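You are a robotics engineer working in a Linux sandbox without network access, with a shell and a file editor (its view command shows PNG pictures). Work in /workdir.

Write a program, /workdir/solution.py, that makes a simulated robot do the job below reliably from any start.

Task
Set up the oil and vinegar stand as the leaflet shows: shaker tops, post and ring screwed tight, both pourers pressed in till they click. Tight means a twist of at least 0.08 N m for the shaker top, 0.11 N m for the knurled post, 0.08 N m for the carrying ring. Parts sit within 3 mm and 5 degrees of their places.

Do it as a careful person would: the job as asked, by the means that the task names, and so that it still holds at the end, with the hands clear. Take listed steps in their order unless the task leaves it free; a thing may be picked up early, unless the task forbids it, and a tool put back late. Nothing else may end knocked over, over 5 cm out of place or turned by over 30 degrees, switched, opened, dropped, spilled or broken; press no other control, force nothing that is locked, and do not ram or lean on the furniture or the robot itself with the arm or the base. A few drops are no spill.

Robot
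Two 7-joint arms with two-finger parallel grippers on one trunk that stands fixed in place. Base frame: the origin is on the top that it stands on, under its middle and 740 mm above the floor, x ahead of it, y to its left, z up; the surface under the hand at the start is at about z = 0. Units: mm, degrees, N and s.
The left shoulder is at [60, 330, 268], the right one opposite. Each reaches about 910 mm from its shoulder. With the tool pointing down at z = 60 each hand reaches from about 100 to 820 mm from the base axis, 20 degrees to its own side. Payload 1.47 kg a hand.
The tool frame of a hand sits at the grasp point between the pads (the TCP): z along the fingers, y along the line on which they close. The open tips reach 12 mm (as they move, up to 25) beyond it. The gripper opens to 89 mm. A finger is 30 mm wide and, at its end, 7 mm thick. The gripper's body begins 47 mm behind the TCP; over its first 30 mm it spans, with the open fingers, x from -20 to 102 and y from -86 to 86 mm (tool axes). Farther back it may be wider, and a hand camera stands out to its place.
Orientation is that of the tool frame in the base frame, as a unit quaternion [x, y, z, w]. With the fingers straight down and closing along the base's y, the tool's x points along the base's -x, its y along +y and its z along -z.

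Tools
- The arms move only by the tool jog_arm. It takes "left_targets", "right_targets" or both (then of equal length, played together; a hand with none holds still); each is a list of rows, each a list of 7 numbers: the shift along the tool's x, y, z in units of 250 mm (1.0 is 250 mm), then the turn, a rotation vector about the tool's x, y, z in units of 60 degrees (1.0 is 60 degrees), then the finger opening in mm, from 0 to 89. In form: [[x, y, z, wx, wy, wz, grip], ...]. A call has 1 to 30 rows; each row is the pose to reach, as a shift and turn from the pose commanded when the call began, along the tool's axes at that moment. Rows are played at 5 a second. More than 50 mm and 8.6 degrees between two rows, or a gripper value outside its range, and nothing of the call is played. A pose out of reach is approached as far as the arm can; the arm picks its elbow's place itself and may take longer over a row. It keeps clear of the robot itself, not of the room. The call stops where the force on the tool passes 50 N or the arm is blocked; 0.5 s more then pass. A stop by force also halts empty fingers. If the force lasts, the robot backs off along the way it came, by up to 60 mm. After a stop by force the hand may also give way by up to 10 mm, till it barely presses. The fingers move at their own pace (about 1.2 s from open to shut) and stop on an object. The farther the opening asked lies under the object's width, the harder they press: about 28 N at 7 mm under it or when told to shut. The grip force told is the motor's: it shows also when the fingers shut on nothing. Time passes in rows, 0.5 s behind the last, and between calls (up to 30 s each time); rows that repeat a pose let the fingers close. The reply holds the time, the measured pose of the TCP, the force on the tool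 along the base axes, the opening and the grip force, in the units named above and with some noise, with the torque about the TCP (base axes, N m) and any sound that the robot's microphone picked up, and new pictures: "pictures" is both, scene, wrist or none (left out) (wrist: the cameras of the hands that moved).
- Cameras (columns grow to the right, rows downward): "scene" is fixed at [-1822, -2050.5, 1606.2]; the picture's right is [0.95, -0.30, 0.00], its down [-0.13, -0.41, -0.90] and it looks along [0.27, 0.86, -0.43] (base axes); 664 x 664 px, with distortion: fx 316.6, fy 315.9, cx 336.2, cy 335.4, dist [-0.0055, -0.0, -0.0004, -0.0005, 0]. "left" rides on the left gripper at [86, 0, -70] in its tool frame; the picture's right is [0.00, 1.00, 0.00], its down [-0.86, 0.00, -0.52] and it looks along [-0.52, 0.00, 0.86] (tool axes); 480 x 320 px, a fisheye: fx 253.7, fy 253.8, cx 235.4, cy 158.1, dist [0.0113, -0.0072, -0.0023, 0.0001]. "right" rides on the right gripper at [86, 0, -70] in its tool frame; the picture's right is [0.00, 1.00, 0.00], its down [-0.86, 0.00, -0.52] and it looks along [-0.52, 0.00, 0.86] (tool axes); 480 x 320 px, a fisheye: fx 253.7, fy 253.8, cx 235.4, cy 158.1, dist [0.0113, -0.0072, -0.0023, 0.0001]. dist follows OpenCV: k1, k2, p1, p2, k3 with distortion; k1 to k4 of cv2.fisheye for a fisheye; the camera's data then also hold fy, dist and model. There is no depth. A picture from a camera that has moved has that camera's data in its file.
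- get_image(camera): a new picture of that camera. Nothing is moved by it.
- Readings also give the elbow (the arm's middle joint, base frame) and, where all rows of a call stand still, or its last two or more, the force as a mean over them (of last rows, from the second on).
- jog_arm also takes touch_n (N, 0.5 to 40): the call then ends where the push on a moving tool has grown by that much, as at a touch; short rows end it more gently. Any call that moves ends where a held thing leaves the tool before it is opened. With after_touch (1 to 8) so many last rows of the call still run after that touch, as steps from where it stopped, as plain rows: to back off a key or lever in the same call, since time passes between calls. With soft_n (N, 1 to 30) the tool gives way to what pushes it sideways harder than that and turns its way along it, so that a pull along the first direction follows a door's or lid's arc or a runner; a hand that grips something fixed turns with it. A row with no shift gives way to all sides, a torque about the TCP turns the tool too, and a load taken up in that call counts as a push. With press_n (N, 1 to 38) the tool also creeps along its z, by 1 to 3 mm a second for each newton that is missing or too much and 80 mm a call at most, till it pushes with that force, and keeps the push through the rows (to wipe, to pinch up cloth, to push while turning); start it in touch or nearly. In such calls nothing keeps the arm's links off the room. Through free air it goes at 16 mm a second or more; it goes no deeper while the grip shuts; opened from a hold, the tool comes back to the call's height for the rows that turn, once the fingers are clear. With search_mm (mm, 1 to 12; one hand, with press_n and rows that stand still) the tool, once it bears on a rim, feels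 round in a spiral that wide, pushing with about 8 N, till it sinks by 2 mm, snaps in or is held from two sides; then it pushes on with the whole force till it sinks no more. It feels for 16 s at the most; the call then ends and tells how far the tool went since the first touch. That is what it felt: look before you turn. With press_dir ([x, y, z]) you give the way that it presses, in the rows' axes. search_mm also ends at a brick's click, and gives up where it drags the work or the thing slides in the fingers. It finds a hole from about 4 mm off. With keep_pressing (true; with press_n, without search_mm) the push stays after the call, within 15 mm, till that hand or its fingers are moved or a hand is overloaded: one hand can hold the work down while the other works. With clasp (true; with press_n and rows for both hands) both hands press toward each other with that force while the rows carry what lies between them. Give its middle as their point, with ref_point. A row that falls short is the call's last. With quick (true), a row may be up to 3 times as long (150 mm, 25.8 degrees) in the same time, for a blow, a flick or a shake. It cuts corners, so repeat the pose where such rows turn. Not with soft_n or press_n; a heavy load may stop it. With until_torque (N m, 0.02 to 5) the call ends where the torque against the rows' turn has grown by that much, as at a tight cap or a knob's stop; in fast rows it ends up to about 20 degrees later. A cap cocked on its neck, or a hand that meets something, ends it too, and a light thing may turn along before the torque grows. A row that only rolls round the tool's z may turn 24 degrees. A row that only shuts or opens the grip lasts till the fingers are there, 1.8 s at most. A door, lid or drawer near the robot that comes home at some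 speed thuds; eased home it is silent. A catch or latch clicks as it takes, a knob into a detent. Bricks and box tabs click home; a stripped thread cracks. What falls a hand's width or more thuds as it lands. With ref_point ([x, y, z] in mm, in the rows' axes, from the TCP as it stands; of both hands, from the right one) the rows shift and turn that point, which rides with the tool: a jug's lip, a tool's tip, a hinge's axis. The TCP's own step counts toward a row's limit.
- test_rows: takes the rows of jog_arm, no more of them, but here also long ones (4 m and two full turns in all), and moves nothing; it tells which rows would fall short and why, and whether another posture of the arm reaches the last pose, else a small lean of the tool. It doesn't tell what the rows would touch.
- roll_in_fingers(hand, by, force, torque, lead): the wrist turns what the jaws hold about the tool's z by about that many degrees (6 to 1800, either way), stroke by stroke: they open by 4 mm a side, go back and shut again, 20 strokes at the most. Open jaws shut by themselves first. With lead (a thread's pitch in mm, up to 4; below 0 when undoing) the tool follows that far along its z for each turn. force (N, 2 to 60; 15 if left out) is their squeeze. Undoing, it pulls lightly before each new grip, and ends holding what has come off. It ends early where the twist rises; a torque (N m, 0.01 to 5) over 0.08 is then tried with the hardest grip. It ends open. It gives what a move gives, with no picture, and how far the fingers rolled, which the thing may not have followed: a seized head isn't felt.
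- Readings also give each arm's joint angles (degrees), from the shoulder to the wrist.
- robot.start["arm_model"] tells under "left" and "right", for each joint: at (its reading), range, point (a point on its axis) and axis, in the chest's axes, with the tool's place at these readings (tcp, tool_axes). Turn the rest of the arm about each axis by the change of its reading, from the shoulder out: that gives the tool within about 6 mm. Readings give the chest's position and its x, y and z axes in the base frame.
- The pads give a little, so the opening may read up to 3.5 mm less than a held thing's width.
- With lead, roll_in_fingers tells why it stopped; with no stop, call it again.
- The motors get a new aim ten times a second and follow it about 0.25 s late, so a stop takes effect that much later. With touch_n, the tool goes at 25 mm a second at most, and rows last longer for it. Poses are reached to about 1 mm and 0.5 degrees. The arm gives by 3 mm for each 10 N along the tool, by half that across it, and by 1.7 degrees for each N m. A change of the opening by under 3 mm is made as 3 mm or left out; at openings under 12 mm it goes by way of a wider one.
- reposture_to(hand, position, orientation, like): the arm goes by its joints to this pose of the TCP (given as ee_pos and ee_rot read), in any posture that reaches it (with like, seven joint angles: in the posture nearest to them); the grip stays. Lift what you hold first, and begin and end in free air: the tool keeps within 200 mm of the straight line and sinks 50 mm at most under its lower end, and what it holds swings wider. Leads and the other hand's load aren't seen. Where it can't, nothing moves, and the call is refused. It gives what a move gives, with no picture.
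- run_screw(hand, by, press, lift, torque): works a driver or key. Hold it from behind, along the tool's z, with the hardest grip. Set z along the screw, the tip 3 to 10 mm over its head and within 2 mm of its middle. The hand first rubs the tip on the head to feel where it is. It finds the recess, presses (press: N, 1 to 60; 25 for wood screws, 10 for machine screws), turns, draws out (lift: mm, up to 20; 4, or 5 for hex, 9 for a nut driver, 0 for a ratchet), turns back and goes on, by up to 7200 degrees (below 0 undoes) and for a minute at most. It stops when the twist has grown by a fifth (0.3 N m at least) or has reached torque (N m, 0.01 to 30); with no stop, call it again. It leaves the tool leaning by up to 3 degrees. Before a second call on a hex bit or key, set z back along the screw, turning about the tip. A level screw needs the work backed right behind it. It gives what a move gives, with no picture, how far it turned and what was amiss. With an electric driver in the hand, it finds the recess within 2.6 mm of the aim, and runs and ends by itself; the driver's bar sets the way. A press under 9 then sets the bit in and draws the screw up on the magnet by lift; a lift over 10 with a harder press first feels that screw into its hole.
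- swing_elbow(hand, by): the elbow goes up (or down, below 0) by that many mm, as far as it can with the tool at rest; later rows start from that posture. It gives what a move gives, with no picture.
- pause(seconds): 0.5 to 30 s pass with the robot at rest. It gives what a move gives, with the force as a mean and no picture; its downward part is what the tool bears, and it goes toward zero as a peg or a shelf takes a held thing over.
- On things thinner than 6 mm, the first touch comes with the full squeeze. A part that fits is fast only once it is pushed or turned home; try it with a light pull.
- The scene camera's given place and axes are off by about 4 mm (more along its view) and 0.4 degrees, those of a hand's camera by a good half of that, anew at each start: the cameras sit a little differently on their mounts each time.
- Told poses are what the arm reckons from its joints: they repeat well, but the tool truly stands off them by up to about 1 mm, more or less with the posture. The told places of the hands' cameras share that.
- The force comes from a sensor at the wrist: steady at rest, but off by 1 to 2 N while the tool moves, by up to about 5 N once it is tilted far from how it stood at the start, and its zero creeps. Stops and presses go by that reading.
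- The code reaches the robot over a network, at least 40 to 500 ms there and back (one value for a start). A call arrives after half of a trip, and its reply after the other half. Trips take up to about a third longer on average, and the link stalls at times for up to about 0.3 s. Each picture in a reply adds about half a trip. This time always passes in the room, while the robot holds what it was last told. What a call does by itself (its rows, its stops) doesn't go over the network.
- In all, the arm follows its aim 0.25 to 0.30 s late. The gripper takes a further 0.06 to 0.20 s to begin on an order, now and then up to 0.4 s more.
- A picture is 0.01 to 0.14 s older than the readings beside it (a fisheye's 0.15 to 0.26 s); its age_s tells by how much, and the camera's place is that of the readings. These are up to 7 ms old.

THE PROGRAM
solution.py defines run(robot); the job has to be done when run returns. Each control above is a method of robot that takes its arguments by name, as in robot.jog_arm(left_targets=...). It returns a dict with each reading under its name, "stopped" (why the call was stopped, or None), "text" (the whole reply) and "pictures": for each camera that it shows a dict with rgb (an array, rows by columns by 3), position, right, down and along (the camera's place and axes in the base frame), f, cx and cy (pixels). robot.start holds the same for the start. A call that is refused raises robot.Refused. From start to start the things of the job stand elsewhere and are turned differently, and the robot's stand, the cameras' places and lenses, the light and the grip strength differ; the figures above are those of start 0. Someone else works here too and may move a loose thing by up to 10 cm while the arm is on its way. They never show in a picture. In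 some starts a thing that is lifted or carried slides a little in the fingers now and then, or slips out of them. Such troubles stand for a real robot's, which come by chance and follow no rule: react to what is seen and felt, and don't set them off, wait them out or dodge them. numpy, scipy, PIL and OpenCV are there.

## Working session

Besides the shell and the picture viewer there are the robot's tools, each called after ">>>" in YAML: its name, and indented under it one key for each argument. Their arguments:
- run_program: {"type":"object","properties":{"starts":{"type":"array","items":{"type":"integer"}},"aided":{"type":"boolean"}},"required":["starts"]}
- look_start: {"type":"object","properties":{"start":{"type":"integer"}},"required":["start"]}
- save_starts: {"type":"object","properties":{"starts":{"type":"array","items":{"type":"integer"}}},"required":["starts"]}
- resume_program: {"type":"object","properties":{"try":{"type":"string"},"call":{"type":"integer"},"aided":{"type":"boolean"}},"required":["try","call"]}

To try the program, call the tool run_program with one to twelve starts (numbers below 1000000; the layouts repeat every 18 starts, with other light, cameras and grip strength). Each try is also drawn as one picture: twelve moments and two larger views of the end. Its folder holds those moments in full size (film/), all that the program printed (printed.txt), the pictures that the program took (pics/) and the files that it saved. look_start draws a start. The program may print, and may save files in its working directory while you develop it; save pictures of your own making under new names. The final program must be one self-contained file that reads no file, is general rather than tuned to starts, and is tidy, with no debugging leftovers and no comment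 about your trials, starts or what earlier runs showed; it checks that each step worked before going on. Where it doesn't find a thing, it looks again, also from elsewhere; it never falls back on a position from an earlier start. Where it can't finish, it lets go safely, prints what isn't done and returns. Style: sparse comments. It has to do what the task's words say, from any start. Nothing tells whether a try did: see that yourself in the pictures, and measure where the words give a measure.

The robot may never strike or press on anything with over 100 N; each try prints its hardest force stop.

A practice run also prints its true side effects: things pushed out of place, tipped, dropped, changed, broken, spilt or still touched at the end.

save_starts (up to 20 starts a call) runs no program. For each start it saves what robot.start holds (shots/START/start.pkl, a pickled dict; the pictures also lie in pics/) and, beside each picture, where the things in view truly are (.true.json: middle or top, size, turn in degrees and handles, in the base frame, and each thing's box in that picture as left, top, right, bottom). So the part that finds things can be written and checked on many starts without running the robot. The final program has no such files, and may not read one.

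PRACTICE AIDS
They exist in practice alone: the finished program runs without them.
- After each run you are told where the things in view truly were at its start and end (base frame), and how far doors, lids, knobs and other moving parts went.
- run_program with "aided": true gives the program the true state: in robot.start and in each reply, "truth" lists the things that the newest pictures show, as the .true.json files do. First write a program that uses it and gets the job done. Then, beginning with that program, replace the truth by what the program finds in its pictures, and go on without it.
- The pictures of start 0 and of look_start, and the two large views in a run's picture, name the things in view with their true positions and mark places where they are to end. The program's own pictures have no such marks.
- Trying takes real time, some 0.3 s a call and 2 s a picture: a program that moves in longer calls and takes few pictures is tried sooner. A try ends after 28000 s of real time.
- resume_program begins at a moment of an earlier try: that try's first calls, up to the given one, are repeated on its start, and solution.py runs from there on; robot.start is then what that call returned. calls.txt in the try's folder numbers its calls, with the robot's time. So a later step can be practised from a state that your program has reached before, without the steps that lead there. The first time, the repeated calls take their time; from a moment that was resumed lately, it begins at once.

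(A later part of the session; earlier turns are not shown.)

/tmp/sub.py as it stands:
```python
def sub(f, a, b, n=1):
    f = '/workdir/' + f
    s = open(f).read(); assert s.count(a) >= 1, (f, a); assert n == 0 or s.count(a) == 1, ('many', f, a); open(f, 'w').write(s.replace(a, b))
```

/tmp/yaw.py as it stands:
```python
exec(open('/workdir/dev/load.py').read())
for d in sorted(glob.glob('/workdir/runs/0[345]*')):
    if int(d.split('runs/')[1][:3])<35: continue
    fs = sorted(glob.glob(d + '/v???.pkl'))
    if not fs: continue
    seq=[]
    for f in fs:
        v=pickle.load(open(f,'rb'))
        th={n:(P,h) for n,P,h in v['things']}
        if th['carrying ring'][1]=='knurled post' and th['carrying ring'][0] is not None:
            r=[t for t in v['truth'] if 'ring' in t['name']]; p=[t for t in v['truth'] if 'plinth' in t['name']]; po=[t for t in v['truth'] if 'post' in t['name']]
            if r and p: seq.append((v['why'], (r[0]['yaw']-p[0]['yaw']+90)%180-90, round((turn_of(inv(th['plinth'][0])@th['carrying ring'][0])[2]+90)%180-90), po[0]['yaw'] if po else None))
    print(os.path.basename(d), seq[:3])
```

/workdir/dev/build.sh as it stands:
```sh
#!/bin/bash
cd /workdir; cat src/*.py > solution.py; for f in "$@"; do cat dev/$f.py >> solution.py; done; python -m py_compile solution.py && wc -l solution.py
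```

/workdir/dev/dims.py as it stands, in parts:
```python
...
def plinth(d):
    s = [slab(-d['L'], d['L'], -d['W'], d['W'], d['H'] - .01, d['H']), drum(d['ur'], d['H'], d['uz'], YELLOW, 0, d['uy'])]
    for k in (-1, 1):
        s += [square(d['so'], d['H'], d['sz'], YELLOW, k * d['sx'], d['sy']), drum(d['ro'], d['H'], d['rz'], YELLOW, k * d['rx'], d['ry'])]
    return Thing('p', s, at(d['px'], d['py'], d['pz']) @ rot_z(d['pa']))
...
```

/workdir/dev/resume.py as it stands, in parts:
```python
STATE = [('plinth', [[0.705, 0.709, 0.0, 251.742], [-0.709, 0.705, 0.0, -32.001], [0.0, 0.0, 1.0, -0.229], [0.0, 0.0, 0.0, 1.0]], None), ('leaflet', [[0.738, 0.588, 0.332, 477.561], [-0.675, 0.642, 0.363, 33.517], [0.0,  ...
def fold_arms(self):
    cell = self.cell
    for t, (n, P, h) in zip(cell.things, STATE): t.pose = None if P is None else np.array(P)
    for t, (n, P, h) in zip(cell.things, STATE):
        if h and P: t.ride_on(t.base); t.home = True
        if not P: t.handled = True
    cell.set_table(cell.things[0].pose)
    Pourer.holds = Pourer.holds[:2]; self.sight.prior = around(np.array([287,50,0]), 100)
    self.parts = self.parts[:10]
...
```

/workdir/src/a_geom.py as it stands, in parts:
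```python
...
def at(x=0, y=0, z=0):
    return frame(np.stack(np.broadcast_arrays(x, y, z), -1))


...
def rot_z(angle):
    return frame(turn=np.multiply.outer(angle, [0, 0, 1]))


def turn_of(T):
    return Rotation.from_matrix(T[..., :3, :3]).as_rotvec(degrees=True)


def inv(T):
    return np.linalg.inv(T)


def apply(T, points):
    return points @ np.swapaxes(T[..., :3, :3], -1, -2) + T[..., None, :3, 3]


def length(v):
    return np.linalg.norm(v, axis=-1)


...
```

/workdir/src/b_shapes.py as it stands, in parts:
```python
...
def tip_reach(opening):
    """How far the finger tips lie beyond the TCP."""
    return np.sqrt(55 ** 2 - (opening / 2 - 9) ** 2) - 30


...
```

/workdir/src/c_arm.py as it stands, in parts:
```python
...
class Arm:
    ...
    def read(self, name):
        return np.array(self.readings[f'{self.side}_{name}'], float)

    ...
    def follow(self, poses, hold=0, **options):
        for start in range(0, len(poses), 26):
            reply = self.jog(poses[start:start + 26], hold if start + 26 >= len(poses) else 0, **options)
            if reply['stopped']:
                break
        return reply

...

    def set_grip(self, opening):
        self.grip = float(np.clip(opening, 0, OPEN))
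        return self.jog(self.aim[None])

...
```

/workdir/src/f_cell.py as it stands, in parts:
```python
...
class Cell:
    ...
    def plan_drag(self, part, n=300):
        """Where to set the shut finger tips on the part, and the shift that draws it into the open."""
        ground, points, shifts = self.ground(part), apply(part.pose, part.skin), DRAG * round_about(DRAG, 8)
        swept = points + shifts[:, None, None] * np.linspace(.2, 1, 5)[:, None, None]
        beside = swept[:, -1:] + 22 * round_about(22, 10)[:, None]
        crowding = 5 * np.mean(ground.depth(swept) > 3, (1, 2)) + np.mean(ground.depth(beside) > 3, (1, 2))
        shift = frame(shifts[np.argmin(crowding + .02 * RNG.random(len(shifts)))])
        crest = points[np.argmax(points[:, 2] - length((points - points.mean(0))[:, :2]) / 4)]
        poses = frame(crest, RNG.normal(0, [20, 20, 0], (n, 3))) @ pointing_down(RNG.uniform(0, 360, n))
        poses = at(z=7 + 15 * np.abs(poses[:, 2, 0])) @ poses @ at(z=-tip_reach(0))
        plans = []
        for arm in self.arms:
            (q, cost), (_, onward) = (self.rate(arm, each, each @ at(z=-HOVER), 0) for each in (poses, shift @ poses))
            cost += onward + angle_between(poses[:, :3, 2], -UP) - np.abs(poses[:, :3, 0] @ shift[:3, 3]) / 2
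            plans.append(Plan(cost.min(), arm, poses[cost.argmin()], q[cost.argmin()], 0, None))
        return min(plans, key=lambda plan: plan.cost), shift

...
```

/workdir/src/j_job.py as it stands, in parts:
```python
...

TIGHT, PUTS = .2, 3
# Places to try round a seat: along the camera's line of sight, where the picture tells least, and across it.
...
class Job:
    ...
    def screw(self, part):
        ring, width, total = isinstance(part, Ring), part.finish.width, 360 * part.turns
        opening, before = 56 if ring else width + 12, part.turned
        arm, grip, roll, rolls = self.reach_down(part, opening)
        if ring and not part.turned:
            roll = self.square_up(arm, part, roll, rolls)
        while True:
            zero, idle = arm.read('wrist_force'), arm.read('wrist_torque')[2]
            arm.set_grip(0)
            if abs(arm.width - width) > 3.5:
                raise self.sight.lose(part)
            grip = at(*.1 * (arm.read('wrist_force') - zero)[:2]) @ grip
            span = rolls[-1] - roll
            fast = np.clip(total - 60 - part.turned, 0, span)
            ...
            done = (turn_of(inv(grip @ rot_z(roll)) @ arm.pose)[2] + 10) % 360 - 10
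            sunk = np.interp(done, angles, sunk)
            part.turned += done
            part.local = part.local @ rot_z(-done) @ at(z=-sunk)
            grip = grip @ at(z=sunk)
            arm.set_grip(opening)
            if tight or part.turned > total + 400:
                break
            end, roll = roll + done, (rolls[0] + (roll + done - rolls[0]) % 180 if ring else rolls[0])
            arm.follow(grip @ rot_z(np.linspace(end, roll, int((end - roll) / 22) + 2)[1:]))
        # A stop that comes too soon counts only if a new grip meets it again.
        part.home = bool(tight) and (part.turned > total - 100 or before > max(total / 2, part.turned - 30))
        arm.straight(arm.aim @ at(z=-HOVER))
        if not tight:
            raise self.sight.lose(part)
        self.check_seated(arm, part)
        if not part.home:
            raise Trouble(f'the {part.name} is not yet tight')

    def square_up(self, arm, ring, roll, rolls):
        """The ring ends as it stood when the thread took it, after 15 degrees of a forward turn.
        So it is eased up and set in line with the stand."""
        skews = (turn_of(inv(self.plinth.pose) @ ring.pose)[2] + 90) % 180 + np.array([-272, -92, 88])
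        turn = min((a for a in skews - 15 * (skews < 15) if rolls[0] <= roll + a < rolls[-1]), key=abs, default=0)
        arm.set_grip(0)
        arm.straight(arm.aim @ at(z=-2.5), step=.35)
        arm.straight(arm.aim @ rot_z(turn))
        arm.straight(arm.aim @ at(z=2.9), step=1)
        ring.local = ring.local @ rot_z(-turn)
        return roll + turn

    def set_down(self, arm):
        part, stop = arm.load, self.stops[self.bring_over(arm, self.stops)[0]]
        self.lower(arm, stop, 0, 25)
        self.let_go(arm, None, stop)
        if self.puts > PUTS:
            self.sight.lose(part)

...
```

View /tmp/m.png

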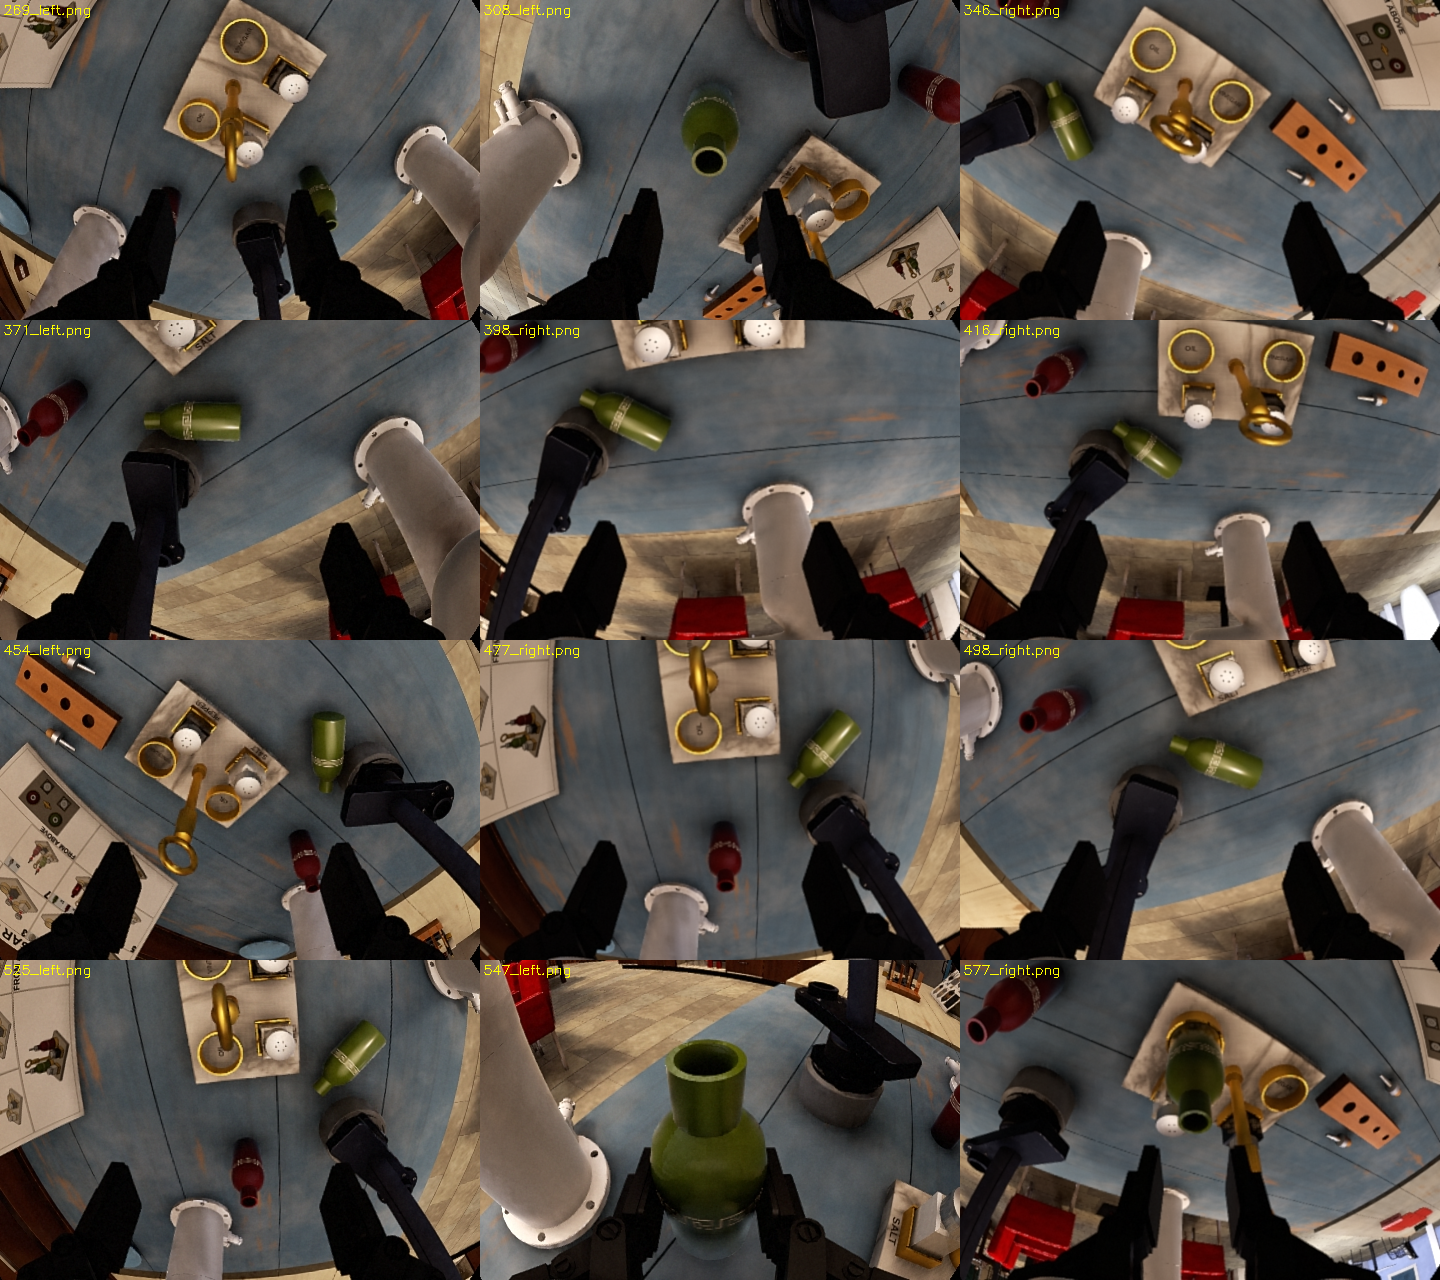

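```bash
cd /workdir && python - <<'E'
exec(open('/tmp/sub.py').read())
s=open('src/j_job.py').read()
a=s.index("    def square_up("); b=s.index("    def set_down(")
s=s[:a]+'''    def turn_back(self, arm, ring, grip, roll, rolls):
        """The thread takes after a short forward turn, and the ring ends whole turns from there. So it is first turned
        backward on its seat, till it stands that much short of the stand's line. Returns the hand's roll."""
        opening, left = arm.grip, (RUN_IN - turn_of(inv(self.plinth.pose) @ ring.pose)[2]) % 180
        while True:
            turn = min(left, roll - rolls[0])
            arm.set_grip(0)
            roll, left = arm.roll(grip, roll, roll - turn), left - turn
            ring.local = ring.local @ rot_z(turn)
            if left < 1 or roll + 180 > rolls[-1]:
                return roll
            arm.set_grip(opening)
            roll = arm.roll(grip, roll, roll + 180)

'''+s[b:]
open('src/j_job.py','w').write(s)
sub('src/j_job.py', "roll = self.square_up(arm, part, roll, rolls)", "roll = self.turn_back(arm, part, grip, roll, rolls)")
sub('src/j_job.py', "TIGHT, PUTS = .2, 3", "TIGHT, RUN_IN, PUTS = .2, 18, 3")
sub('src/j_job.py', """            end, roll = roll + done, (rolls[0] + (roll + done - rolls[0]) % 180 if ring else rolls[0])
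            arm.follow(grip @ rot_z(np.linspace(end, roll, int((end - roll) / 22) + 2)[1:]))
""", """            roll = arm.roll(grip, roll + done, rolls[0] + (roll + done - rolls[0]) % 180 * ring)
""")
sub('src/c_arm.py', """    def set_grip(self, opening):""", """    def roll(self, pose, start, end):
        self.follow(pose @ rot_z(np.linspace(start, end, int(abs(end - start) / 22) + 2)[1:]))
        return end

    def set_grip(self, opening):""")
E
grep -n get_image runs/049_start62/calls.txt | sed -n 33,37p; sed -n 270,288p runs/049_start62/calls.txt | tr '\n' ';'; echo; grep "VIEW" runs/050_start62/log.txt | sed -n 28,36p
```

```text
260:260 506.0 s get_image
264:264 512.6 s get_image
276:276 533.3 s get_image
279:279 537.7 s get_image
299:299 593.3 s get_image
270 524.7 s pause;271 526.0 s jog_arm;272 527.8 s pause;273 530.3 s jog_arm;274 531.6 s reposture_to;275 533.0 s pause;276 533.3 s get_image;277 536.0 s reposture_to;278 537.4 s pause;279 537.7 s get_image;280 553.8 s jog_arm;281 556.3 s reposture_to;282 558.7 s reposture_to;283 561.2 s reposture_to;284 563.0 s reposture_to;285 565.3 s reposture_to;286 566.8 s reposture_to;287 570.6 s jog_arm;288 572.5 s jog_arm;
VIEW 28 check_seated right cpu 21
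VIEW 29 pick left cpu 22
VIEW 30 bring_over left cpu 22
VIEW 31 check_seated left cpu 22
VIEW 32 reach_down left cpu 23
VIEW 33 check_seated left cpu 24
VIEW 34 pick left cpu 25
VIEW 35 bring_over left cpu 26
VIEW 36 check_seated left cpu 26
```

```bash
cd /workdir && python dev/mkresume.py 050_start62 34 "[80,-50,0]" 7 | cut -c1-400 && sed -i 's/^def fold_arms(self):/STATE = [(n, None if "oil" in n else P, h) for n, P, h in STATE]\ndef fold_arms(self):/' dev/resume.py && dev/build.sh aid resume
```

```text
['274', '527.2', 's', 'get_image'] [('plinth', None), ('leaflet', None), ('block', None), ('oil bottle', None), ('vinegar bottle', None), ('salt shaker', 'plinth'), ('pepper shaker', 'plinth'), ('knurled post', 'plinth'), ('carrying ring', 'knurled post'), ('pourer', None), ('pourer', None), ('shaker top', 'salt shaker'), ('shaker top', 'pepper shaker')] [{'name': 'shaker top', 'centre': [258.0, -
1826 solution.py
```

>>> resume_program:
  try: "049_start62"
  call: 274
  aided: true

```text
start 62: the program ran to its end; ended at 1052 s after 207 calls; force stops 0; side effects: none; picture: runs/051_start62/film.png
truly, at the start (base frame, mm): salt shaker middle [199.0, 226.0, 29.0], turned 98.0 degrees; pepper shaker middle [171.0, -161.0, 29.0], turned 32.0 degrees; oil bottle middle [77.0, -105.0, 58.0], turned -68.0 degrees; vinegar bottle middle [101.0, 138.0, 58.0], turned 40.0 degrees; shaker top middle [394.0, 13.0, 9.0], turned -156.0 degrees; shaker top middle [544.0, -281.0, 9.0], turned -104.0 degrees; knurled post middle [415.0, -117.0, 75.0], turned -45.0 degrees; carrying ring middle [333.0, -223.0, 7.0], turned -67.0 degrees; pourer middle [485.0, -94.0, 11.0], turned -42.0 degrees; pourer middle [416.0, -201.0, 11.0], turned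 -37.0 degrees; leaflet middle [545.0, 126.0, 133.0], turned -58.0 degrees; fittings block middle [457.0, -159.0, 10.0], turned -45.0 degrees; marble plinth middle [251.0, -32.0, 20.0], turned -45.0 degrees
truly, at the end (base frame, mm): salt shaker middle [194.0, -25.0, 49.0], turned 44.0 degrees; pepper shaker middle [258.0, -89.0, 49.0], turned 44.0 degrees; oil bottle middle [231.0, 30.0, 78.0], turned 169.0 degrees; vinegar bottle middle [101.0, 138.0, 58.0], turned 40.0 degrees; shaker top middle [258.0, -89.0, 77.0], turned 28.0 degrees; shaker top middle [194.0, -25.0, 77.0], turned 104.0 degrees; knurled post middle [260.0, -23.0, 90.0], turned -1.0 degrees; carrying ring middle [260.0, -23.0, 179.0], turned -43.0 degrees; pourer middle [485.0, -94.0, 11.0], turned -42.0 degrees; pourer middle [416.0, -201.0, 11.0], turned -37.0 degrees; meze plate middle [159.0, 612.0, 10.0], turned -70.0 degrees
2 refound oil bottle 2 0.9 [ 79.8 -32.2  23. ] 90.0 truth [80.0, -32.0, 22.0] 9.0 91 err [-0.2 -0.2  1. ]
2 lose oil bottle in plan_grasp [ 79.8 -32.2  23. ] truth [80.0, -32.0, 22.0] 9.0 91 err [-0.2 -0.2  1. ]
2 no way to take hold of the oil bottle where it lay
4 refound oil bottle 2 0.83 [ 78.2 -34.   23. ] 90.0 truth [79.0, -34.0, 22.0] 8.0 91 err [-0.8  0.   1. ]
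4 lose oil bottle in plan_grasp [ 78.2 -34.   23. ] truth [79.0, -34.0, 22.0] 8.0 91 err [-0.8  0.   1. ]
4 no way to take hold of the oil bottle where it lay
6 refound oil bottle 2 0.92 [ 77.4 -34.6  23. ] 90.0 truth [78.0, -35.0, 22.0] 8.0 91 err [-0.6  0.4  1. ]
6 lose oil bottle in plan_grasp [ 77.4 -34.6  23. ] truth [78.0, -35.0, 22.0] 8.0 91 err [-0.6  0.4  1. ]
6 no way to take hold of the oil bottle where it lay
9 refound oil bottle 3 0.82 [ 77.4 -34.2  23. ] 90.0 truth [78.0, -35.0, 22.0] 8.0 91 err [-0.6  0.8  1. ]
9 lose oil bottle in plan_grasp [ 77.4 -34.2  23. ] truth [78.0, -35.0, 22.0] 8.0 91 err [-0.6  0.8  1. ]
9 no way to take hold of the oil bottle where it lay
11 refound oil bottle 2 0.78 [ 93.4 -45.3  23. ] 90.0 truth [93.0, -47.0, 22.0] 3.0 91 err [0.4 1.7 1. ]
11 lose oil bottle in plan_grasp [ 93.4 -45.3  23. ] truth [93.0, -47.0, 22.0] 3.0 91 err [0.4 1.7 1. ]
11 no way to take hold of the oil bottle where it lay
13 refound oil bottle 2 0.86 [ 92.1 -54.5  23. ] 90.0 truth [92.0, -55.0, 22.0] 2.0 91 err [0.1 0.5 1. ]
13 lose oil bottle in plan_grasp [ 92.1 -54.5  23. ] truth [92.0, -55.0, 22.0] 2.0 91 err [0.1 0.5 1. ]
13 no way to take hold of the oil bottle where it lay
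15 refound oil bottle 2 0.84 [106.1 -68.8  23. ] 90.0 truth [106.0, -67.0, 22.0] 0.0 91 err [ 0.1 -1.8  1. ]
21 The stand is set up.
21 cpu 156.532020259
```

```bash
cd /workdir && grep -v " rep \|fit \|cal " runs/051_start62/log.txt | sed -n 3,62p | cut -c1-190
```

```text
VIEW 2 search left cpu 1
refound oil bottle 2 0.9 [ 79.8 -32.2  23. ] 90.0 truth [80.0, -32.0, 22.0] 9.0 91 err [-0.2 -0.2  1. ]
  564 l jog1  [167.1 -68.1 268.1] q [ 74 -15   3 127  -4  64  50] w 0.0 F [-0.2  0.   0.5] Tz -0.02  
  570 l jog15 {'touch_n': 4} [ 90.8 -22.1  76. ] q [ 73   8   5 134  15  59  59] w 0.0 F [ 0.2 -0.1  0. ] Tz -0.02  
  571 l jog4 {'touch_n': 4} [ 91.3 -22.2  65.3] q [ 73   9   5 135  15  57  59] w 0.0 F [0.8 0.4 1.1] Tz -0.01 row 4 (left hand): the force on the tool changed by as much as was asked; t 
  575 l jog15  [119.7 -30.5  55.3] q [ 70  13   4 131  14  57  56] w 0.0 F [0.4 1.2 1.9] Tz -0.04  
  577 l jog6  [137.3 -46.9 109.9] q [ 69  10   3 125  12  67  57] w 0.0 F [-0.1 -0.2  0. ] Tz -0.03  
lose oil bottle in plan_grasp [ 79.8 -32.2  23. ] truth [80.0, -32.0, 22.0] 9.0 91 err [-0.2 -0.2  1. ]
no way to take hold of the oil bottle where it lay
  581 l jog1  [137.2 -47.  109.7] q [ 69  10   3 125  12  67  57] w 11.9 F [-0.1  0.  -0.2] Tz -0.03  
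  582 l jog2  [149.9 -58.4 146.6] q [ 68   9   3 119  11  74  58] w 11.9 F [-0.1  0.  -0.4] Tz -0.02  
  586 l jog1  [149.5 -58.3 146.1] q [ 68   9   3 119  11  74  58] w 88.8 F [ 0.   0.  -0.1] Tz -0.02  
VIEW 3 search left cpu 15
VIEW 4 search left cpu 15
refound oil bottle 2 0.83 [ 78.2 -34.   23. ] 90.0 truth [79.0, -34.0, 22.0] 8.0 91 err [-0.8  0.   1. ]
  611 l jog1  [185.1  -0.  248.9] q [ 73 -23  -1 136  -5  67  97] w 0.0 F [-0.1 -0.1  0.6] Tz -0.01  
  618 l jog15 {'touch_n': 4} [ 91.6 -12.9  78. ] q [ 69  -8   5 155  46  37  56] w 0.0 F [-0.2  0.7  0.5] Tz 0.03  
  620 l jog4 {'touch_n': 4} [ 91.8 -12.9  64.2] q [ 70  -5   5 155  49  35  53] w 0.0 F [0.  1.1 1.4] Tz 0.01 row 4 (left hand): the force on the tool changed by as much as was asked; t 
  624 l jog15  [121.8 -13.1  49.5] q [ 67   0   3 153  48  35  48] w 0.0 F [-0.1  0.6  0.3] Tz 0.03  
  626 l jog7  [145.5  -2.  103.7] q [ 62 -10   1 152  38  45  54] w 0.0 F [-0.3  0.5  0.1] Tz 0.01  
lose oil bottle in plan_grasp [ 78.2 -34.   23. ] truth [79.0, -34.0, 22.0] 8.0 91 err [-0.8  0.   1. ]
no way to take hold of the oil bottle where it lay
  629 l jog1  [144.9  -2.1 104.2] q [ 62 -10   1 152  37  46  54] w 11.9 F [-0.1  0.8  0.2] Tz 0.02  
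  631 l jog2  [160.9   5.6 140. ] q [ 60 -15  -1 150  32  53  57] w 11.9 F [-0.1  0.7  0.2] Tz 0.02  
  635 l jog1  [160.7   5.3 139.7] q [ 60 -15  -1 150  32  53  57] w 88.4 F [-0.1  0.6  0.3] Tz 0.01  
VIEW 5 search left cpu 30
VIEW 6 search left cpu 30
refound oil bottle 2 0.92 [ 77.4 -34.6  23. ] 90.0 truth [78.0, -35.0, 22.0] 8.0 91 err [-0.6  0.4  1. ]
  661 l jog1  [212.3 -19.6 260.6] q [ 66 -26   2 139  -3  58  24] w 0.0 F [0.  0.  0.6] Tz -0.02  
  669 l jog15 {'touch_n': 4} [ 90.3 -24.8  74.7] q [  70   10    5  133   19   61 -102] w 0.0 F [ 0.4  0.2 -0.1] Tz 0.00  
  671 l jog4 {'touch_n': 4} [ 90.8 -25.4  63.9] q [  70   11    5  133   19   59 -103] w 0.0 F [0.5 0.6 0.7] Tz 0.01 row 4 (left hand): the force on the tool changed by as much as was asked;
  675 l jog16  [120.8 -25.3  52.4] q [  68   14    4  131   17   59 -106] w 0.0 F [ 0.3  0.2 -0.1] Tz 0.00  
  677 l jog7  [143.  -41.1 105.7] q [  66   11    3  124   15   69 -104] w 0.0 F [ 0.3  0.3 -0.3] Tz 0.00  
lose oil bottle in plan_grasp [ 77.4 -34.6  23. ] truth [78.0, -35.0, 22.0] 8.0 91 err [-0.6  0.4  1. ]
no way to take hold of the oil bottle where it lay
  680 l jog1  [143.  -41.2 105.6] q [  66   11    3  124   15   69 -104] w 11.9 F [ 0.3  0.2 -0.4] Tz 0.00  
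  682 l jog2  [159.  -52.2 141.2] q [  65   10    3  119   14   75 -104] w 11.9 F [ 0.3  0.  -0.4] Tz -0.02  
  686 l jog1  [158.7 -52.3 140.9] q [  65   10    3  119   14   75 -104] w 88.8 F [ 0.   0.  -0.4] Tz -0.02  
VIEW 7 search left cpu 46
VIEW 8 search left cpu 47
VIEW 9 search left cpu 48
refound oil bottle 3 0.82 [ 77.4 -34.2  23. ] 90.0 truth [78.0, -35.0, 22.0] 8.0 91 err [-0.6  0.8  1. ]
  715 r jog1  [ 338.8 -563.4  486.5] q [-38 -14  -1  88   0 106   0] w 0.0 F [ 0.4  0.  -0.3] Tz -0.01  
  735 r jog15 {'touch_n': 4} [85.3 -7.2 72.8] q [ 61   7  10 138  24  62 -38] w 0.0 F [ 0.6  0.1 -0.3] Tz -0.02  
  737 r jog4 {'touch_n': 4} [85.4 -6.6 64.3] q [ 68   8   4 138  25  61 -39] w 0.0 F [ 0.5  0.  -0.3] Tz -0.03 row 4 (right hand): the force on the tool changed by as much as was asked;  
  741 r jog15  [111.  -22.3  61.4] q [ 65   8   2 139  23  62 -42] w 0.0 F [1.  1.  0.9] Tz -0.05  
  743 r jog7  [139.6  -6.6 111.2] q [ 63   6   1 132  20  72 -40] w 0.0 F [ 0.3  0.  -0.6] Tz -0.03  
lose oil bottle in plan_grasp [ 77.4 -34.2  23. ] truth [78.0, -35.0, 22.0] 8.0 91 err [-0.6  0.8  1. ]
no way to take hold of the oil bottle where it lay
  748 r jog1  [139.4  -6.7 111. ] q [ 63   6   1 132  20  72 -40] w 11.9 F [ 0.4  0.  -0.5] Tz -0.03  
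  750 r jog2  [159.3   3.5 144.8] q [ 62   5   0 126  18  78 -40] w 11.9 F [ 0.6  0.  -0.4] Tz -0.04  
  752 r jog1  [159.3   3.6 144.5] q [ 62   5   0 126  18  78 -40] w 88.8 F [ 0.5  0.1 -0.5] Tz -0.03  
VIEW 10 search right cpu 63
VIEW 11 search right cpu 63
refound oil bottle 2 0.78 [ 93.4 -45.3  23. ] 90.0 truth [93.0, -47.0, 22.0] 3.0 91 err [0.4 1.7 1. ]
  793 l jog1  [138.6 545.5 401.5] q [-71 -45   0 125   0 100   0] w 0.0 F [ 0.  -0.2 -0.3] Tz -0.01  
  813 l jog15 {'touch_n': 4} [100.9 -30.9  75.6] q [  81    0    0  144    9   43 -160] w 0.0 F [0. 0. 0.] Tz -0.02  
  815 l jog4 {'touch_n': 4} [101.4 -31.3  68. ] q [  81    1    0  144    9   42 -160] w 0.0 F [0.1 0.  0. ] Tz 0.00 row 4 (left hand): the force on the tool changed by as much as was asked;
  819 l jog15  [121.1 -52.7  58.5] q [  79    7   -1  139    9   41 -162] w 0.0 F [0.  0.  0.1] Tz -0.01  
  822 l jog6  [128.3 -58.9 117.6] q [  78    0   -1  135    7   52 -161] w 0.0 F [ 0.  -0.1  0. ] Tz -0.02  
```

```bash
cd /workdir && python - <<'E'
exec(open('/tmp/sub.py').read())
sub('src/f_cell.py', """        crest = points[np.argmax(points[:, 2] - length((points - points.mean(0))[:, :2]) / 4)]
""", """        shell = np.vstack(apply(part.pose, part.shell))
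        crest = shell[shell[:, 2] > shell[:, 2].max() - 2].mean(0) - .1 * shift[:3, 3]
""")
sub('src/f_cell.py', """        poses = at(z=7 + 15 * np.abs(poses[:, 2, 0])) @ poses @ at(z=-tip_reach(0))
""", """        lowest_edge = -np.clip(8 * poses[:, 2, :2], -1, 1) * [12, 4]
        poses = at(z=9) @ poses @ at(*-lowest_edge.T, -tip_reach(0))
""")
E
cat dev/drag.py; dev/build.sh aid resume
```

```text
_pg = Job.plan_grasp
def plan_grasp(self, part):
    if not hasattr(part, 'dragged') and not isinstance(part, (Post, Bottle)):
        part.dragged = True; self.drag_out(part); raise self.sight.lose(part)
    return _pg(self, part)
Job.plan_grasp = plan_grasp
1828 solution.py
```

>>> resume_program:
  try: "049_start62"
  call: 274
  aided: true

```text
start 62: the program ran to its end; ended at 887 s after 135 calls; force stops 0; side effects: none; picture: runs/052_start62/film.png
truly, at the start (base frame, mm): salt shaker middle [199.0, 226.0, 29.0], turned 98.0 degrees; pepper shaker middle [171.0, -161.0, 29.0], turned 32.0 degrees; oil bottle middle [77.0, -105.0, 58.0], turned -68.0 degrees; vinegar bottle middle [101.0, 138.0, 58.0], turned 40.0 degrees; shaker top middle [394.0, 13.0, 9.0], turned -156.0 degrees; shaker top middle [544.0, -281.0, 9.0], turned -104.0 degrees; knurled post middle [415.0, -117.0, 75.0], turned -45.0 degrees; carrying ring middle [333.0, -223.0, 7.0], turned -67.0 degrees; pourer middle [485.0, -94.0, 11.0], turned -42.0 degrees; pourer middle [416.0, -201.0, 11.0], turned -37.0 degrees; leaflet middle [545.0, 126.0, 133.0], turned -58.0 degrees; fittings block middle [457.0, -159.0, 10.0], turned -45.0 degrees; marble plinth middle [251.0, -32.0, 20.0], turned -45.0 degrees
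truly, at the end (base frame, mm): salt shaker middle [194.0, -25.0, 49.0], turned 45.0 degrees; pepper shaker middle [258.0, -89.0, 49.0], turned 44.0 degrees; oil bottle middle [231.0, 31.0, 78.0], turned 85.0 degrees; vinegar bottle middle [101.0, 138.0, 58.0], turned 40.0 degrees; shaker top middle [194.0, -25.0, 77.0], turned 105.0 degrees; knurled post middle [260.0, -23.0, 90.0], turned -1.0 degrees; carrying ring middle [260.0, -23.0, 179.0], turned -43.0 degrees; pourer middle [485.0, -94.0, 11.0], turned -42.0 degrees; pourer middle [416.0, -201.0, 11.0], turned -37.0 degrees; meze plate middle [159.0, 612.0, 10.0], turned -70.0 degrees
2 refound oil bottle 2 0.85 [ 79.6 -32.1  23. ] 90.0 truth [80.0, -32.0, 22.0] 9.0 91 err [-0.4 -0.1  1. ]
2 lose oil bottle in plan_grasp [ 79.6 -32.1  23. ] truth [80.0, -32.0, 22.0] 9.0 91 err [-0.4 -0.1  1. ]
2 no way to take hold of the oil bottle where it lay
4 refound oil bottle 2 0.83 [ 80.1 -34.4  23. ] 90.0 truth [81.0, -35.0, 22.0] 8.0 91 err [-0.9  0.6  1. ]
4 lose oil bottle in plan_grasp [ 80.1 -34.4  23. ] truth [81.0, -35.0, 22.0] 8.0 91 err [-0.9  0.6  1. ]
4 no way to take hold of the oil bottle where it lay
6 refound oil bottle 2 0.8 [ 97.3 -33.1  23. ] 90.0 truth [98.0, -34.0, 22.0] 6.0 91 err [-0.7  0.9  1. ]
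6 lose oil bottle in plan_grasp [ 97.3 -33.1  23. ] truth [98.0, -34.0, 22.0] 6.0 91 err [-0.7  0.9  1. ]
6 no way to take hold of the oil bottle where it lay
8 refound oil bottle 2 0.82 [108.1 -53.2  23. ] 90.0 truth [109.0, -53.0, 22.0] 5.0 91 err [-0.9 -0.2  1. ]
8 lose oil bottle in plan_grasp [108.1 -53.2  23. ] truth [109.0, -53.0, 22.0] 5.0 91 err [-0.9 -0.2  1. ]
8 no way to take hold of the oil bottle where it lay
10 refound oil bottle 2 0.89 [113.5 -81.4  23. ] 90.0 truth [114.0, -82.0, 22.0] 5.0 91 err [-0.5  0.6  1. ]
16 The stand is set up.
16 cpu 121.647580971
```

```bash
cd /workdir && dev/build.sh aid
```

```text
1808 solution.py
```

>>> run_program:
  starts: [64,65,66,67,68,69]
  aided: true

```text
start 64: the program ran to its end; ended at 608 s after 376 calls; force stops 0; side effects: none; picture: runs/053_start64/film.png
truly, at the start (base frame, mm): salt shaker middle [380.0, 238.0, 29.0], turned 57.0 degrees; pepper shaker middle [378.0, 175.0, 29.0], turned -9.0 degrees; oil bottle middle [182.0, 106.0, 58.0], turned -152.0 degrees; vinegar bottle middle [455.0, -25.0, 58.0], turned -63.0 degrees; shaker top middle [183.0, -311.0, 9.0], turned -91.0 degrees; shaker top middle [386.0, -230.0, 9.0], turned 155.0 degrees; knurled post middle [290.0, -259.0, 75.0], turned -86.0 degrees; carrying ring middle [160.0, -128.0, 7.0], turned -135.0 degrees; pourer middle [491.0, -430.0, 11.0], turned 135.0 degrees; pourer middle [438.0, -123.0, 11.0], turned -177.0 degrees; leaflet middle [620.0, -136.0, 133.0], turned -93.0 degrees; fittings block middle [294.0, -319.0, 10.0], turned -86.0 degrees; marble plinth middle [305.0, -50.0, 20.0], turned -90.0 degrees; water glass middle [695.0, -570.0, 45.0], turned -65.0 degrees
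truly, at the end (base frame, mm): salt shaker middle [270.0, -5.0, 49.0], turned 0.0 degrees; pepper shaker middle [269.0, -95.0, 49.0], turned -91.0 degrees; oil bottle middle [335.0, 8.0, 78.0], turned -30.0 degrees; vinegar bottle middle [336.0, -108.0, 78.0], turned 160.0 degrees; shaker top middle [270.0, -5.0, 77.0], turned 112.0 degrees; shaker top middle [269.0, -95.0, 77.0], turned 35.0 degrees; knurled post middle [317.0, -50.0, 90.0], turned -60.0 degrees; carrying ring middle [317.0, -50.0, 179.0], turned -50.0 degrees; pourer middle [336.0, -108.0, 151.0], turned -50.0 degrees; pourer middle [335.0, 8.0, 151.0], turned 30.0 degrees
48 The stand is set up.
48 cpu 35.9418421

start 65: the program ran to its end; ended at 633 s after 401 calls; force stops 0; side effects: none; picture: runs/053_start65/film.png
truly, at the start (base frame, mm): salt shaker middle [127.0, 136.0, 29.0], turned 157.0 degrees; pepper shaker middle [72.0, 63.0, 29.0], turned -20.0 degrees; oil bottle middle [79.0, -131.0, 58.0], turned 11.0 degrees; vinegar bottle middle [159.0, 243.0, 58.0], turned 97.0 degrees; shaker top middle [523.0, -286.0, 9.0], turned 39.0 degrees; shaker top middle [282.0, -245.0, 9.0], turned -124.0 degrees; knurled post middle [403.0, -113.0, 75.0], turned -45.0 degrees; carrying ring middle [182.0, -162.0, 7.0], turned 18.0 degrees; pourer middle [393.0, -319.0, 11.0], turned -139.0 degrees; pourer middle [317.0, 66.0, 11.0], turned -91.0 degrees; leaflet middle [541.0, 104.0, 133.0], turned -43.0 degrees; fittings block middle [446.0, -155.0, 10.0], turned -45.0 degrees; marble plinth middle [251.0, -32.0, 20.0], turned -45.0 degrees
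truly, at the end (base frame, mm): salt shaker middle [194.0, -25.0, 49.0], turned 134.0 degrees; pepper shaker middle [258.0, -89.0, 49.0], turned -46.0 degrees; oil bottle middle [231.0, 31.0, 78.0], turned 63.0 degrees; vinegar bottle middle [314.0, -51.0, 78.0], turned 123.0 degrees; shaker top middle [258.0, -89.0, 77.0], turned -132.0 degrees; shaker top middle [194.0, -25.0, 77.0], turned 93.0 degrees; knurled post middle [260.0, -23.0, 90.0], turned 5.0 degrees; carrying ring middle [260.0, -23.0, 179.0], turned 56.0 degrees; pourer middle [314.0, -51.0, 151.0], turned -13.0 degrees; pourer middle [231.0, 31.0, 151.0], turned -151.0 degrees
16 lose shaker top in look [ 524.9 -284.6    8.3] truth [568.0, -199.0, 9.0] 50.0 0 err [-43.1 -85.6  -0.7]
50 The stand is set up.
50 cpu 39.457779775

start 66: the program ran to its end; ended at 614 s after 382 calls; force stops 0; side effects: none; picture: runs/053_start66/film.png
truly, at the start (base frame, mm): salt shaker middle [267.0, -314.0, 29.0], turned -101.0 degrees; pepper shaker middle [196.0, 253.0, 29.0], turned 16.0 degrees; oil bottle middle [166.0, -34.0, 58.0], turned -40.0 degrees; vinegar bottle middle [207.0, 113.0, 58.0], turned -10.0 degrees; shaker top middle [696.0, -230.0, 9.0], turned -12.0 degrees; shaker top middle [348.0, -350.0, 9.0], turned -36.0 degrees; knurled post middle [478.0, -174.0, 75.0], turned -47.0 degrees; carrying ring middle [446.0, -424.0, 7.0], turned 39.0 degrees; pourer middle [428.0, -241.0, 11.0], turned -156.0 degrees; pourer middle [514.0, -83.0, 11.0], turned 105.0 degrees; leaflet middle [524.0, 125.0, 133.0], turned -47.0 degrees; marble plinth middle [322.0, -102.0, 20.0], turned -45.0 degrees; fittings block middle [519.0, -218.0, 10.0], turned -47.0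 degrees
truly, at the end (base frame, mm): salt shaker middle [264.0, -96.0, 49.0], turned -44.0 degrees; pepper shaker middle [328.0, -159.0, 49.0], turned 45.0 degrees; oil bottle middle [302.0, -40.0, 78.0], turned -31.0 degrees; vinegar bottle middle [385.0, -122.0, 78.0], turned -2.0 degrees; shaker top middle [328.0, -159.0, 77.0], turned 171.0 degrees; shaker top middle [264.0, -96.0, 77.0], turned 84.0 degrees; knurled post middle [330.0, -94.0, 90.0], turned -22.0 degrees; carrying ring middle [330.0, -94.0, 179.0], turned -109.0 degrees; pourer middle [302.0, -40.0, 151.0], turned 90.0 degrees; pourer middle [385.0, -122.0, 151.0], turned -28.0 degrees; leaflet middle [524.0, 125.0, 133.0], turned -47.0 degrees
7 no free way for the right arm
47 The stand is set up.
47 cpu 40.59858446

start 67: the program ran to its end; ended at 688 s after 394 calls; force stops 0; side effects: none; picture: runs/053_start67/film.png
truly, at the start (base frame, mm): salt shaker middle [71.0, -115.0, 29.0], turned -7.0 degrees; pepper shaker middle [142.0, 210.0, 29.0], turned 162.0 degrees; oil bottle middle [262.0, 123.0, 58.0], turned 99.0 degrees; shaker top middle [250.0, -260.0, 9.0], turned 142.0 degrees; shaker top middle [442.0, -91.0, 9.0], turned 167.0 degrees; knurled post middle [368.0, -148.0, 75.0], turned -45.0 degrees; carrying ring middle [305.0, 17.0, 7.0], turned -70.0 degrees; pourer middle [497.0, -317.0, 11.0], turned -149.0 degrees; pourer middle [526.0, -223.0, 11.0], turned -51.0 degrees; leaflet middle [459.0, 169.0, 133.0], turned -48.0 degrees; water glass middle [859.0, -159.0, 45.0], turned -20.0 degrees; fittings block middle [410.0, -191.0, 10.0], turned -45.0 degrees; marble plinth middle [216.0, -67.0, 20.0], turned -45.0 degrees;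 ouzo bottle middle [1064.0, -364.0, 90.0], turned -95.0 degrees
truly, at the end (base frame, mm): salt shaker middle [158.0, -61.0, 49.0], turned 44.0 degrees; pepper shaker middle [222.0, -124.0, 49.0], turned -136.0 degrees; oil bottle middle [196.0, -5.0, 78.0], turned 115.0 degrees; vinegar bottle middle [278.0, -87.0, 78.0], turned 149.0 degrees; shaker top middle [222.0, -124.0, 77.0], turned -19.0 degrees; shaker top middle [158.0, -61.0, 77.0], turned -59.0 degrees; knurled post middle [224.0, -59.0, 90.0], turned -58.0 degrees; carrying ring middle [224.0, -59.0, 179.0], turned -109.0 degrees; leaflet middle [459.0, 169.0, 133.0], turned -48.0 degrees
48 The stand is set up.
48 cpu 41.901480258

start 68: the program ran to its end; ended at 652 s after 411 calls; force stops 0; side effects: none; picture: runs/053_start68/film.png
truly, at the start (base frame, mm): salt shaker middle [107.0, 3.0, 29.0], turned -96.0 degrees; pepper shaker middle [185.0, -148.0, 29.0], turned 60.0 degrees; oil bottle middle [340.0, 135.0, 58.0], turned 91.0 degrees; vinegar bottle middle [214.0, -40.0, 58.0], turned 88.0 degrees; shaker top middle [343.0, -356.0, 9.0], turned 94.0 degrees; shaker top middle [711.0, -308.0, 9.0], turned 141.0 degrees; knurled post middle [530.0, -285.0, 75.0], turned -42.0 degrees; carrying ring middle [489.0, -313.0, 7.0], turned 35.0 degrees; pourer middle [401.0, -459.0, 11.0], turned 62.0 degrees; pourer middle [657.0, -461.0, 11.0], turned -128.0 degrees; marble plinth middle [392.0, -173.0, 20.0], turned -45.0 degrees; leaflet middle [692.0, -7.0, 133.0], turned -38.0 degrees; fittings block middle [574.0, -326.0, 10.0], turned -42.0 degrees
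truly, at the end (base frame, mm): salt shaker middle [335.0, -166.0, 49.0], turned -44.0 degrees; pepper shaker middle [399.0, -231.0, 49.0], turned 44.0 degrees; oil bottle middle [373.0, -111.0, 78.0], turned -103.0 degrees; vinegar bottle middle [455.0, -193.0, 78.0], turned 170.0 degrees; shaker top middle [335.0, -166.0, 77.0], turned -45.0 degrees; shaker top middle [399.0, -231.0, 77.0], turned -2.0 degrees; knurled post middle [401.0, -165.0, 90.0], turned -31.0 degrees; carrying ring middle [401.0, -165.0, 179.0], turned 25.0 degrees; pourer middle [373.0, -111.0, 151.0], turned 105.0 degrees; pourer middle [455.0, -193.0, 151.0], turned -45.0 degrees
12 dabs pepper shaker 3
52 The stand is set up.
52 cpu 38.124591222

start 69: the program ran to its end; ended at 688 s after 399 calls; force stops 0; side effects: none; picture: runs/053_start69/film.png
truly, at the start (base frame, mm): salt shaker middle [278.0, 133.0, 29.0], turned -73.0 degrees; pepper shaker middle [100.0, 32.0, 29.0], turned 1.0 degrees; oil bottle middle [425.0, 17.0, 58.0], turned 117.0 degrees; vinegar bottle middle [218.0, 215.0, 58.0], turned 102.0 degrees; shaker top middle [459.0, -298.0, 9.0], turned 122.0 degrees; shaker top middle [349.0, -181.0, 9.0], turned 13.0 degrees; knurled post middle [395.0, -121.0, 75.0], turned -43.0 degrees; carrying ring middle [617.0, -215.0, 7.0], turned -145.0 degrees; pourer middle [92.0, -199.0, 11.0], turned -120.0 degrees; pourer middle [534.0, -127.0, 11.0], turned -5.0 degrees; leaflet middle [435.0, 273.0, 133.0], turned -56.0 degrees; marble plinth middle [251.0, -32.0, 20.0], turned -45.0 degrees; fittings block middle [439.0, -161.0, 10.0], turned -43.0 degrees
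truly, at the end (base frame, mm): salt shaker middle [194.0, -26.0, 49.0], turned -46.0 degrees; pepper shaker middle [258.0, -89.0, 49.0], turned 44.0 degrees; oil bottle middle [231.0, 31.0, 78.0], turned 175.0 degrees; vinegar bottle middle [314.0, -51.0, 78.0], turned 48.0 degrees; shaker top middle [258.0, -89.0, 77.0], turned -4.0 degrees; shaker top middle [194.0, -26.0, 77.0], turned 151.0 degrees; knurled post middle [260.0, -23.0, 90.0], turned -62.0 degrees; carrying ring middle [260.0, -23.0, 179.0], turned -111.0 degrees; pourer middle [314.0, -51.0, 151.0], turned -1.0 degrees; pourer middle [231.0, 31.0, 151.0], turned 78.0 degrees; leaflet middle [435.0, 273.0, 133.0], turned -56.0 degrees
15 dabs pepper shaker 3
53 The stand is set up.
53 cpu 42.311429544999996
```

```bash
cd /workdir && sed -i 's/<35/<53/' /tmp/yaw.py && python /tmp/yaw.py; for s in 64 65 66 67 68 69; do grep "screwed carrying" runs/053_start$s/log.txt; done; f=runs/053_start64/log.txt; n=$(grep -n "screwed carrying" $f | cut -d: -f1); sed -n "$((n-40)),$((n-24))p" $f | cut -c1-200
```

```text
053_start64 [('check_seated', 45.0, 45, -55.0), ('reach_down', 45.0, 45, -55.0), ('check_seated', 40.0, 40, -60.0)]
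053_start65 [('check_seated', -75.0, -75, 10.0), ('reach_down', -75.0, -75, 10.0), ('check_seated', -79.0, -80, 5.0)]
053_start66 [('check_seated', -59.0, -60, -17.0), ('reach_down', -59.0, -60, -17.0), ('check_seated', -64.0, -64, -22.0)]
053_start67 [('check_seated', -61.0, -60, -55.0), ('reach_down', -61.0, -60, -55.0), ('check_seated', -64.0, -64, -58.0)]
053_start68 [('check_seated', 75.0, 75, -26.0), ('reach_down', 75.0, 75, -26.0), ('check_seated', 70.0, 70, -32.0)]
053_start69 [('check_seated', -60.0, -60, -56.0), ('reach_down', -60.0, -60, -56.0), ('check_seated', -66.0, -66, -62.0)]
screwed carrying ring 1238.4227795856361
screwed carrying ring 1177.6999440655272
screwed carrying ring 1162.3116924985407
screwed carrying ring 1162.1136769093619
screwed carrying ring 1208.1329517419695
screwed carrying ring 1163.9211595130375
  346 l rep  [315.8 -50.4 271.2] q [ 46  -4  10 114   0  70  11] w 55.6 F [-0.2 -0.8  0.4] Tz 0.01  
VIEW 30 reach_down left cpu 22
    fit plinth 0.87 moved [ 3.   0.4 -0.1] [ 0.   0.  -0.3] truth [305.0, -50.0, 20.0] -90.0 0 err [ 1.   0.8 65.9]
    fit carrying ring 0.81 moved [-1.4  0.4  0. ] [ 0.  0. -0.] truth [317.0, -50.0, 183.0] -45.0 0 err [-0.2  0.7 -1.1]
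  348 l jog1  [316.9 -49.7 255.7] q [ 46  -3  10 116   0  67  11] w 55.6 F [0.2 0.2 0.4] Tz 0.01  
  350 l jog9 {'touch_n': 7} [317.1 -49.4 210.3] q [ 46  -1  10 121   0  60  11] w 55.6 F [-0.2 -0.2  0.5] Tz 0.01  
  352 l jog1  [317.  -49.5 210.3] q [ 46  -1  10 121   0  60  11] w 6.8 F [-0.5 -0.7  0.3] Tz 0.01  
  354 l jog7  [316.7 -49.2 210.8] q [ 42  -1  14 121   0  60 164] w 6.8 F [-0.3 -0.1  0.8] Tz -0.01  
  355 l jog1  [316.7 -49.2 210.8] q [ 42  -1  14 121   0  60 164] w 6.8 F [ 0.1 -0.1  0.7] Tz 0.03  
  359 l jog16 {'until_torque': 0.2} [316.6 -49.3 209.7] q [  41   -1   15  121    0   60 -169] w 6.8 F [-0.6  1.   0.5] Tz 0.00  
  361 l jog1  [316.7 -49.3 209.8] q [  41   -1   14  121    0   60 -169] w 56.0 F [0.2 0.2 0. ] Tz 0.01  
  363 l jog9  [316.9 -49.1 209.6] q [ 38  -1  18 121   0  60  10] w 56.0 F [ 0.  -0.2  0.7] Tz 0.01  
  365 l jog1  [316.8 -49.3 209.5] q [ 38  -1  18 121   0  60  10] w 6.8 F [-0.4 -0.7  0.6] Tz 0.01  
  367 l jog9 {'until_torque': 0.2} [316.6 -49.  208.8] q [  38   -1   18  122    0   59 -170] w 6.8 F [-0.5  0.2  0.2] Tz 0.03  
  369 l jog1  [316.7 -49.2 208.9] q [  38   -1   18  121    0   60 -170] w 55.6 F [ 0.1 -0.2  0.3] Tz 0.01  
  371 l jog9  [317.  -48.9 208.7] q [ 36  -1  20 121   0  60  11] w 55.6 F [ 0.3 -0.5  0.3] Tz 0.01  
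  373 l jog1  [316.8 -49.1 208.6] q [ 36  -1  20 121   0  60  10] w 6.8 F [-0.5 -1.   0.2] Tz 0.02  
```

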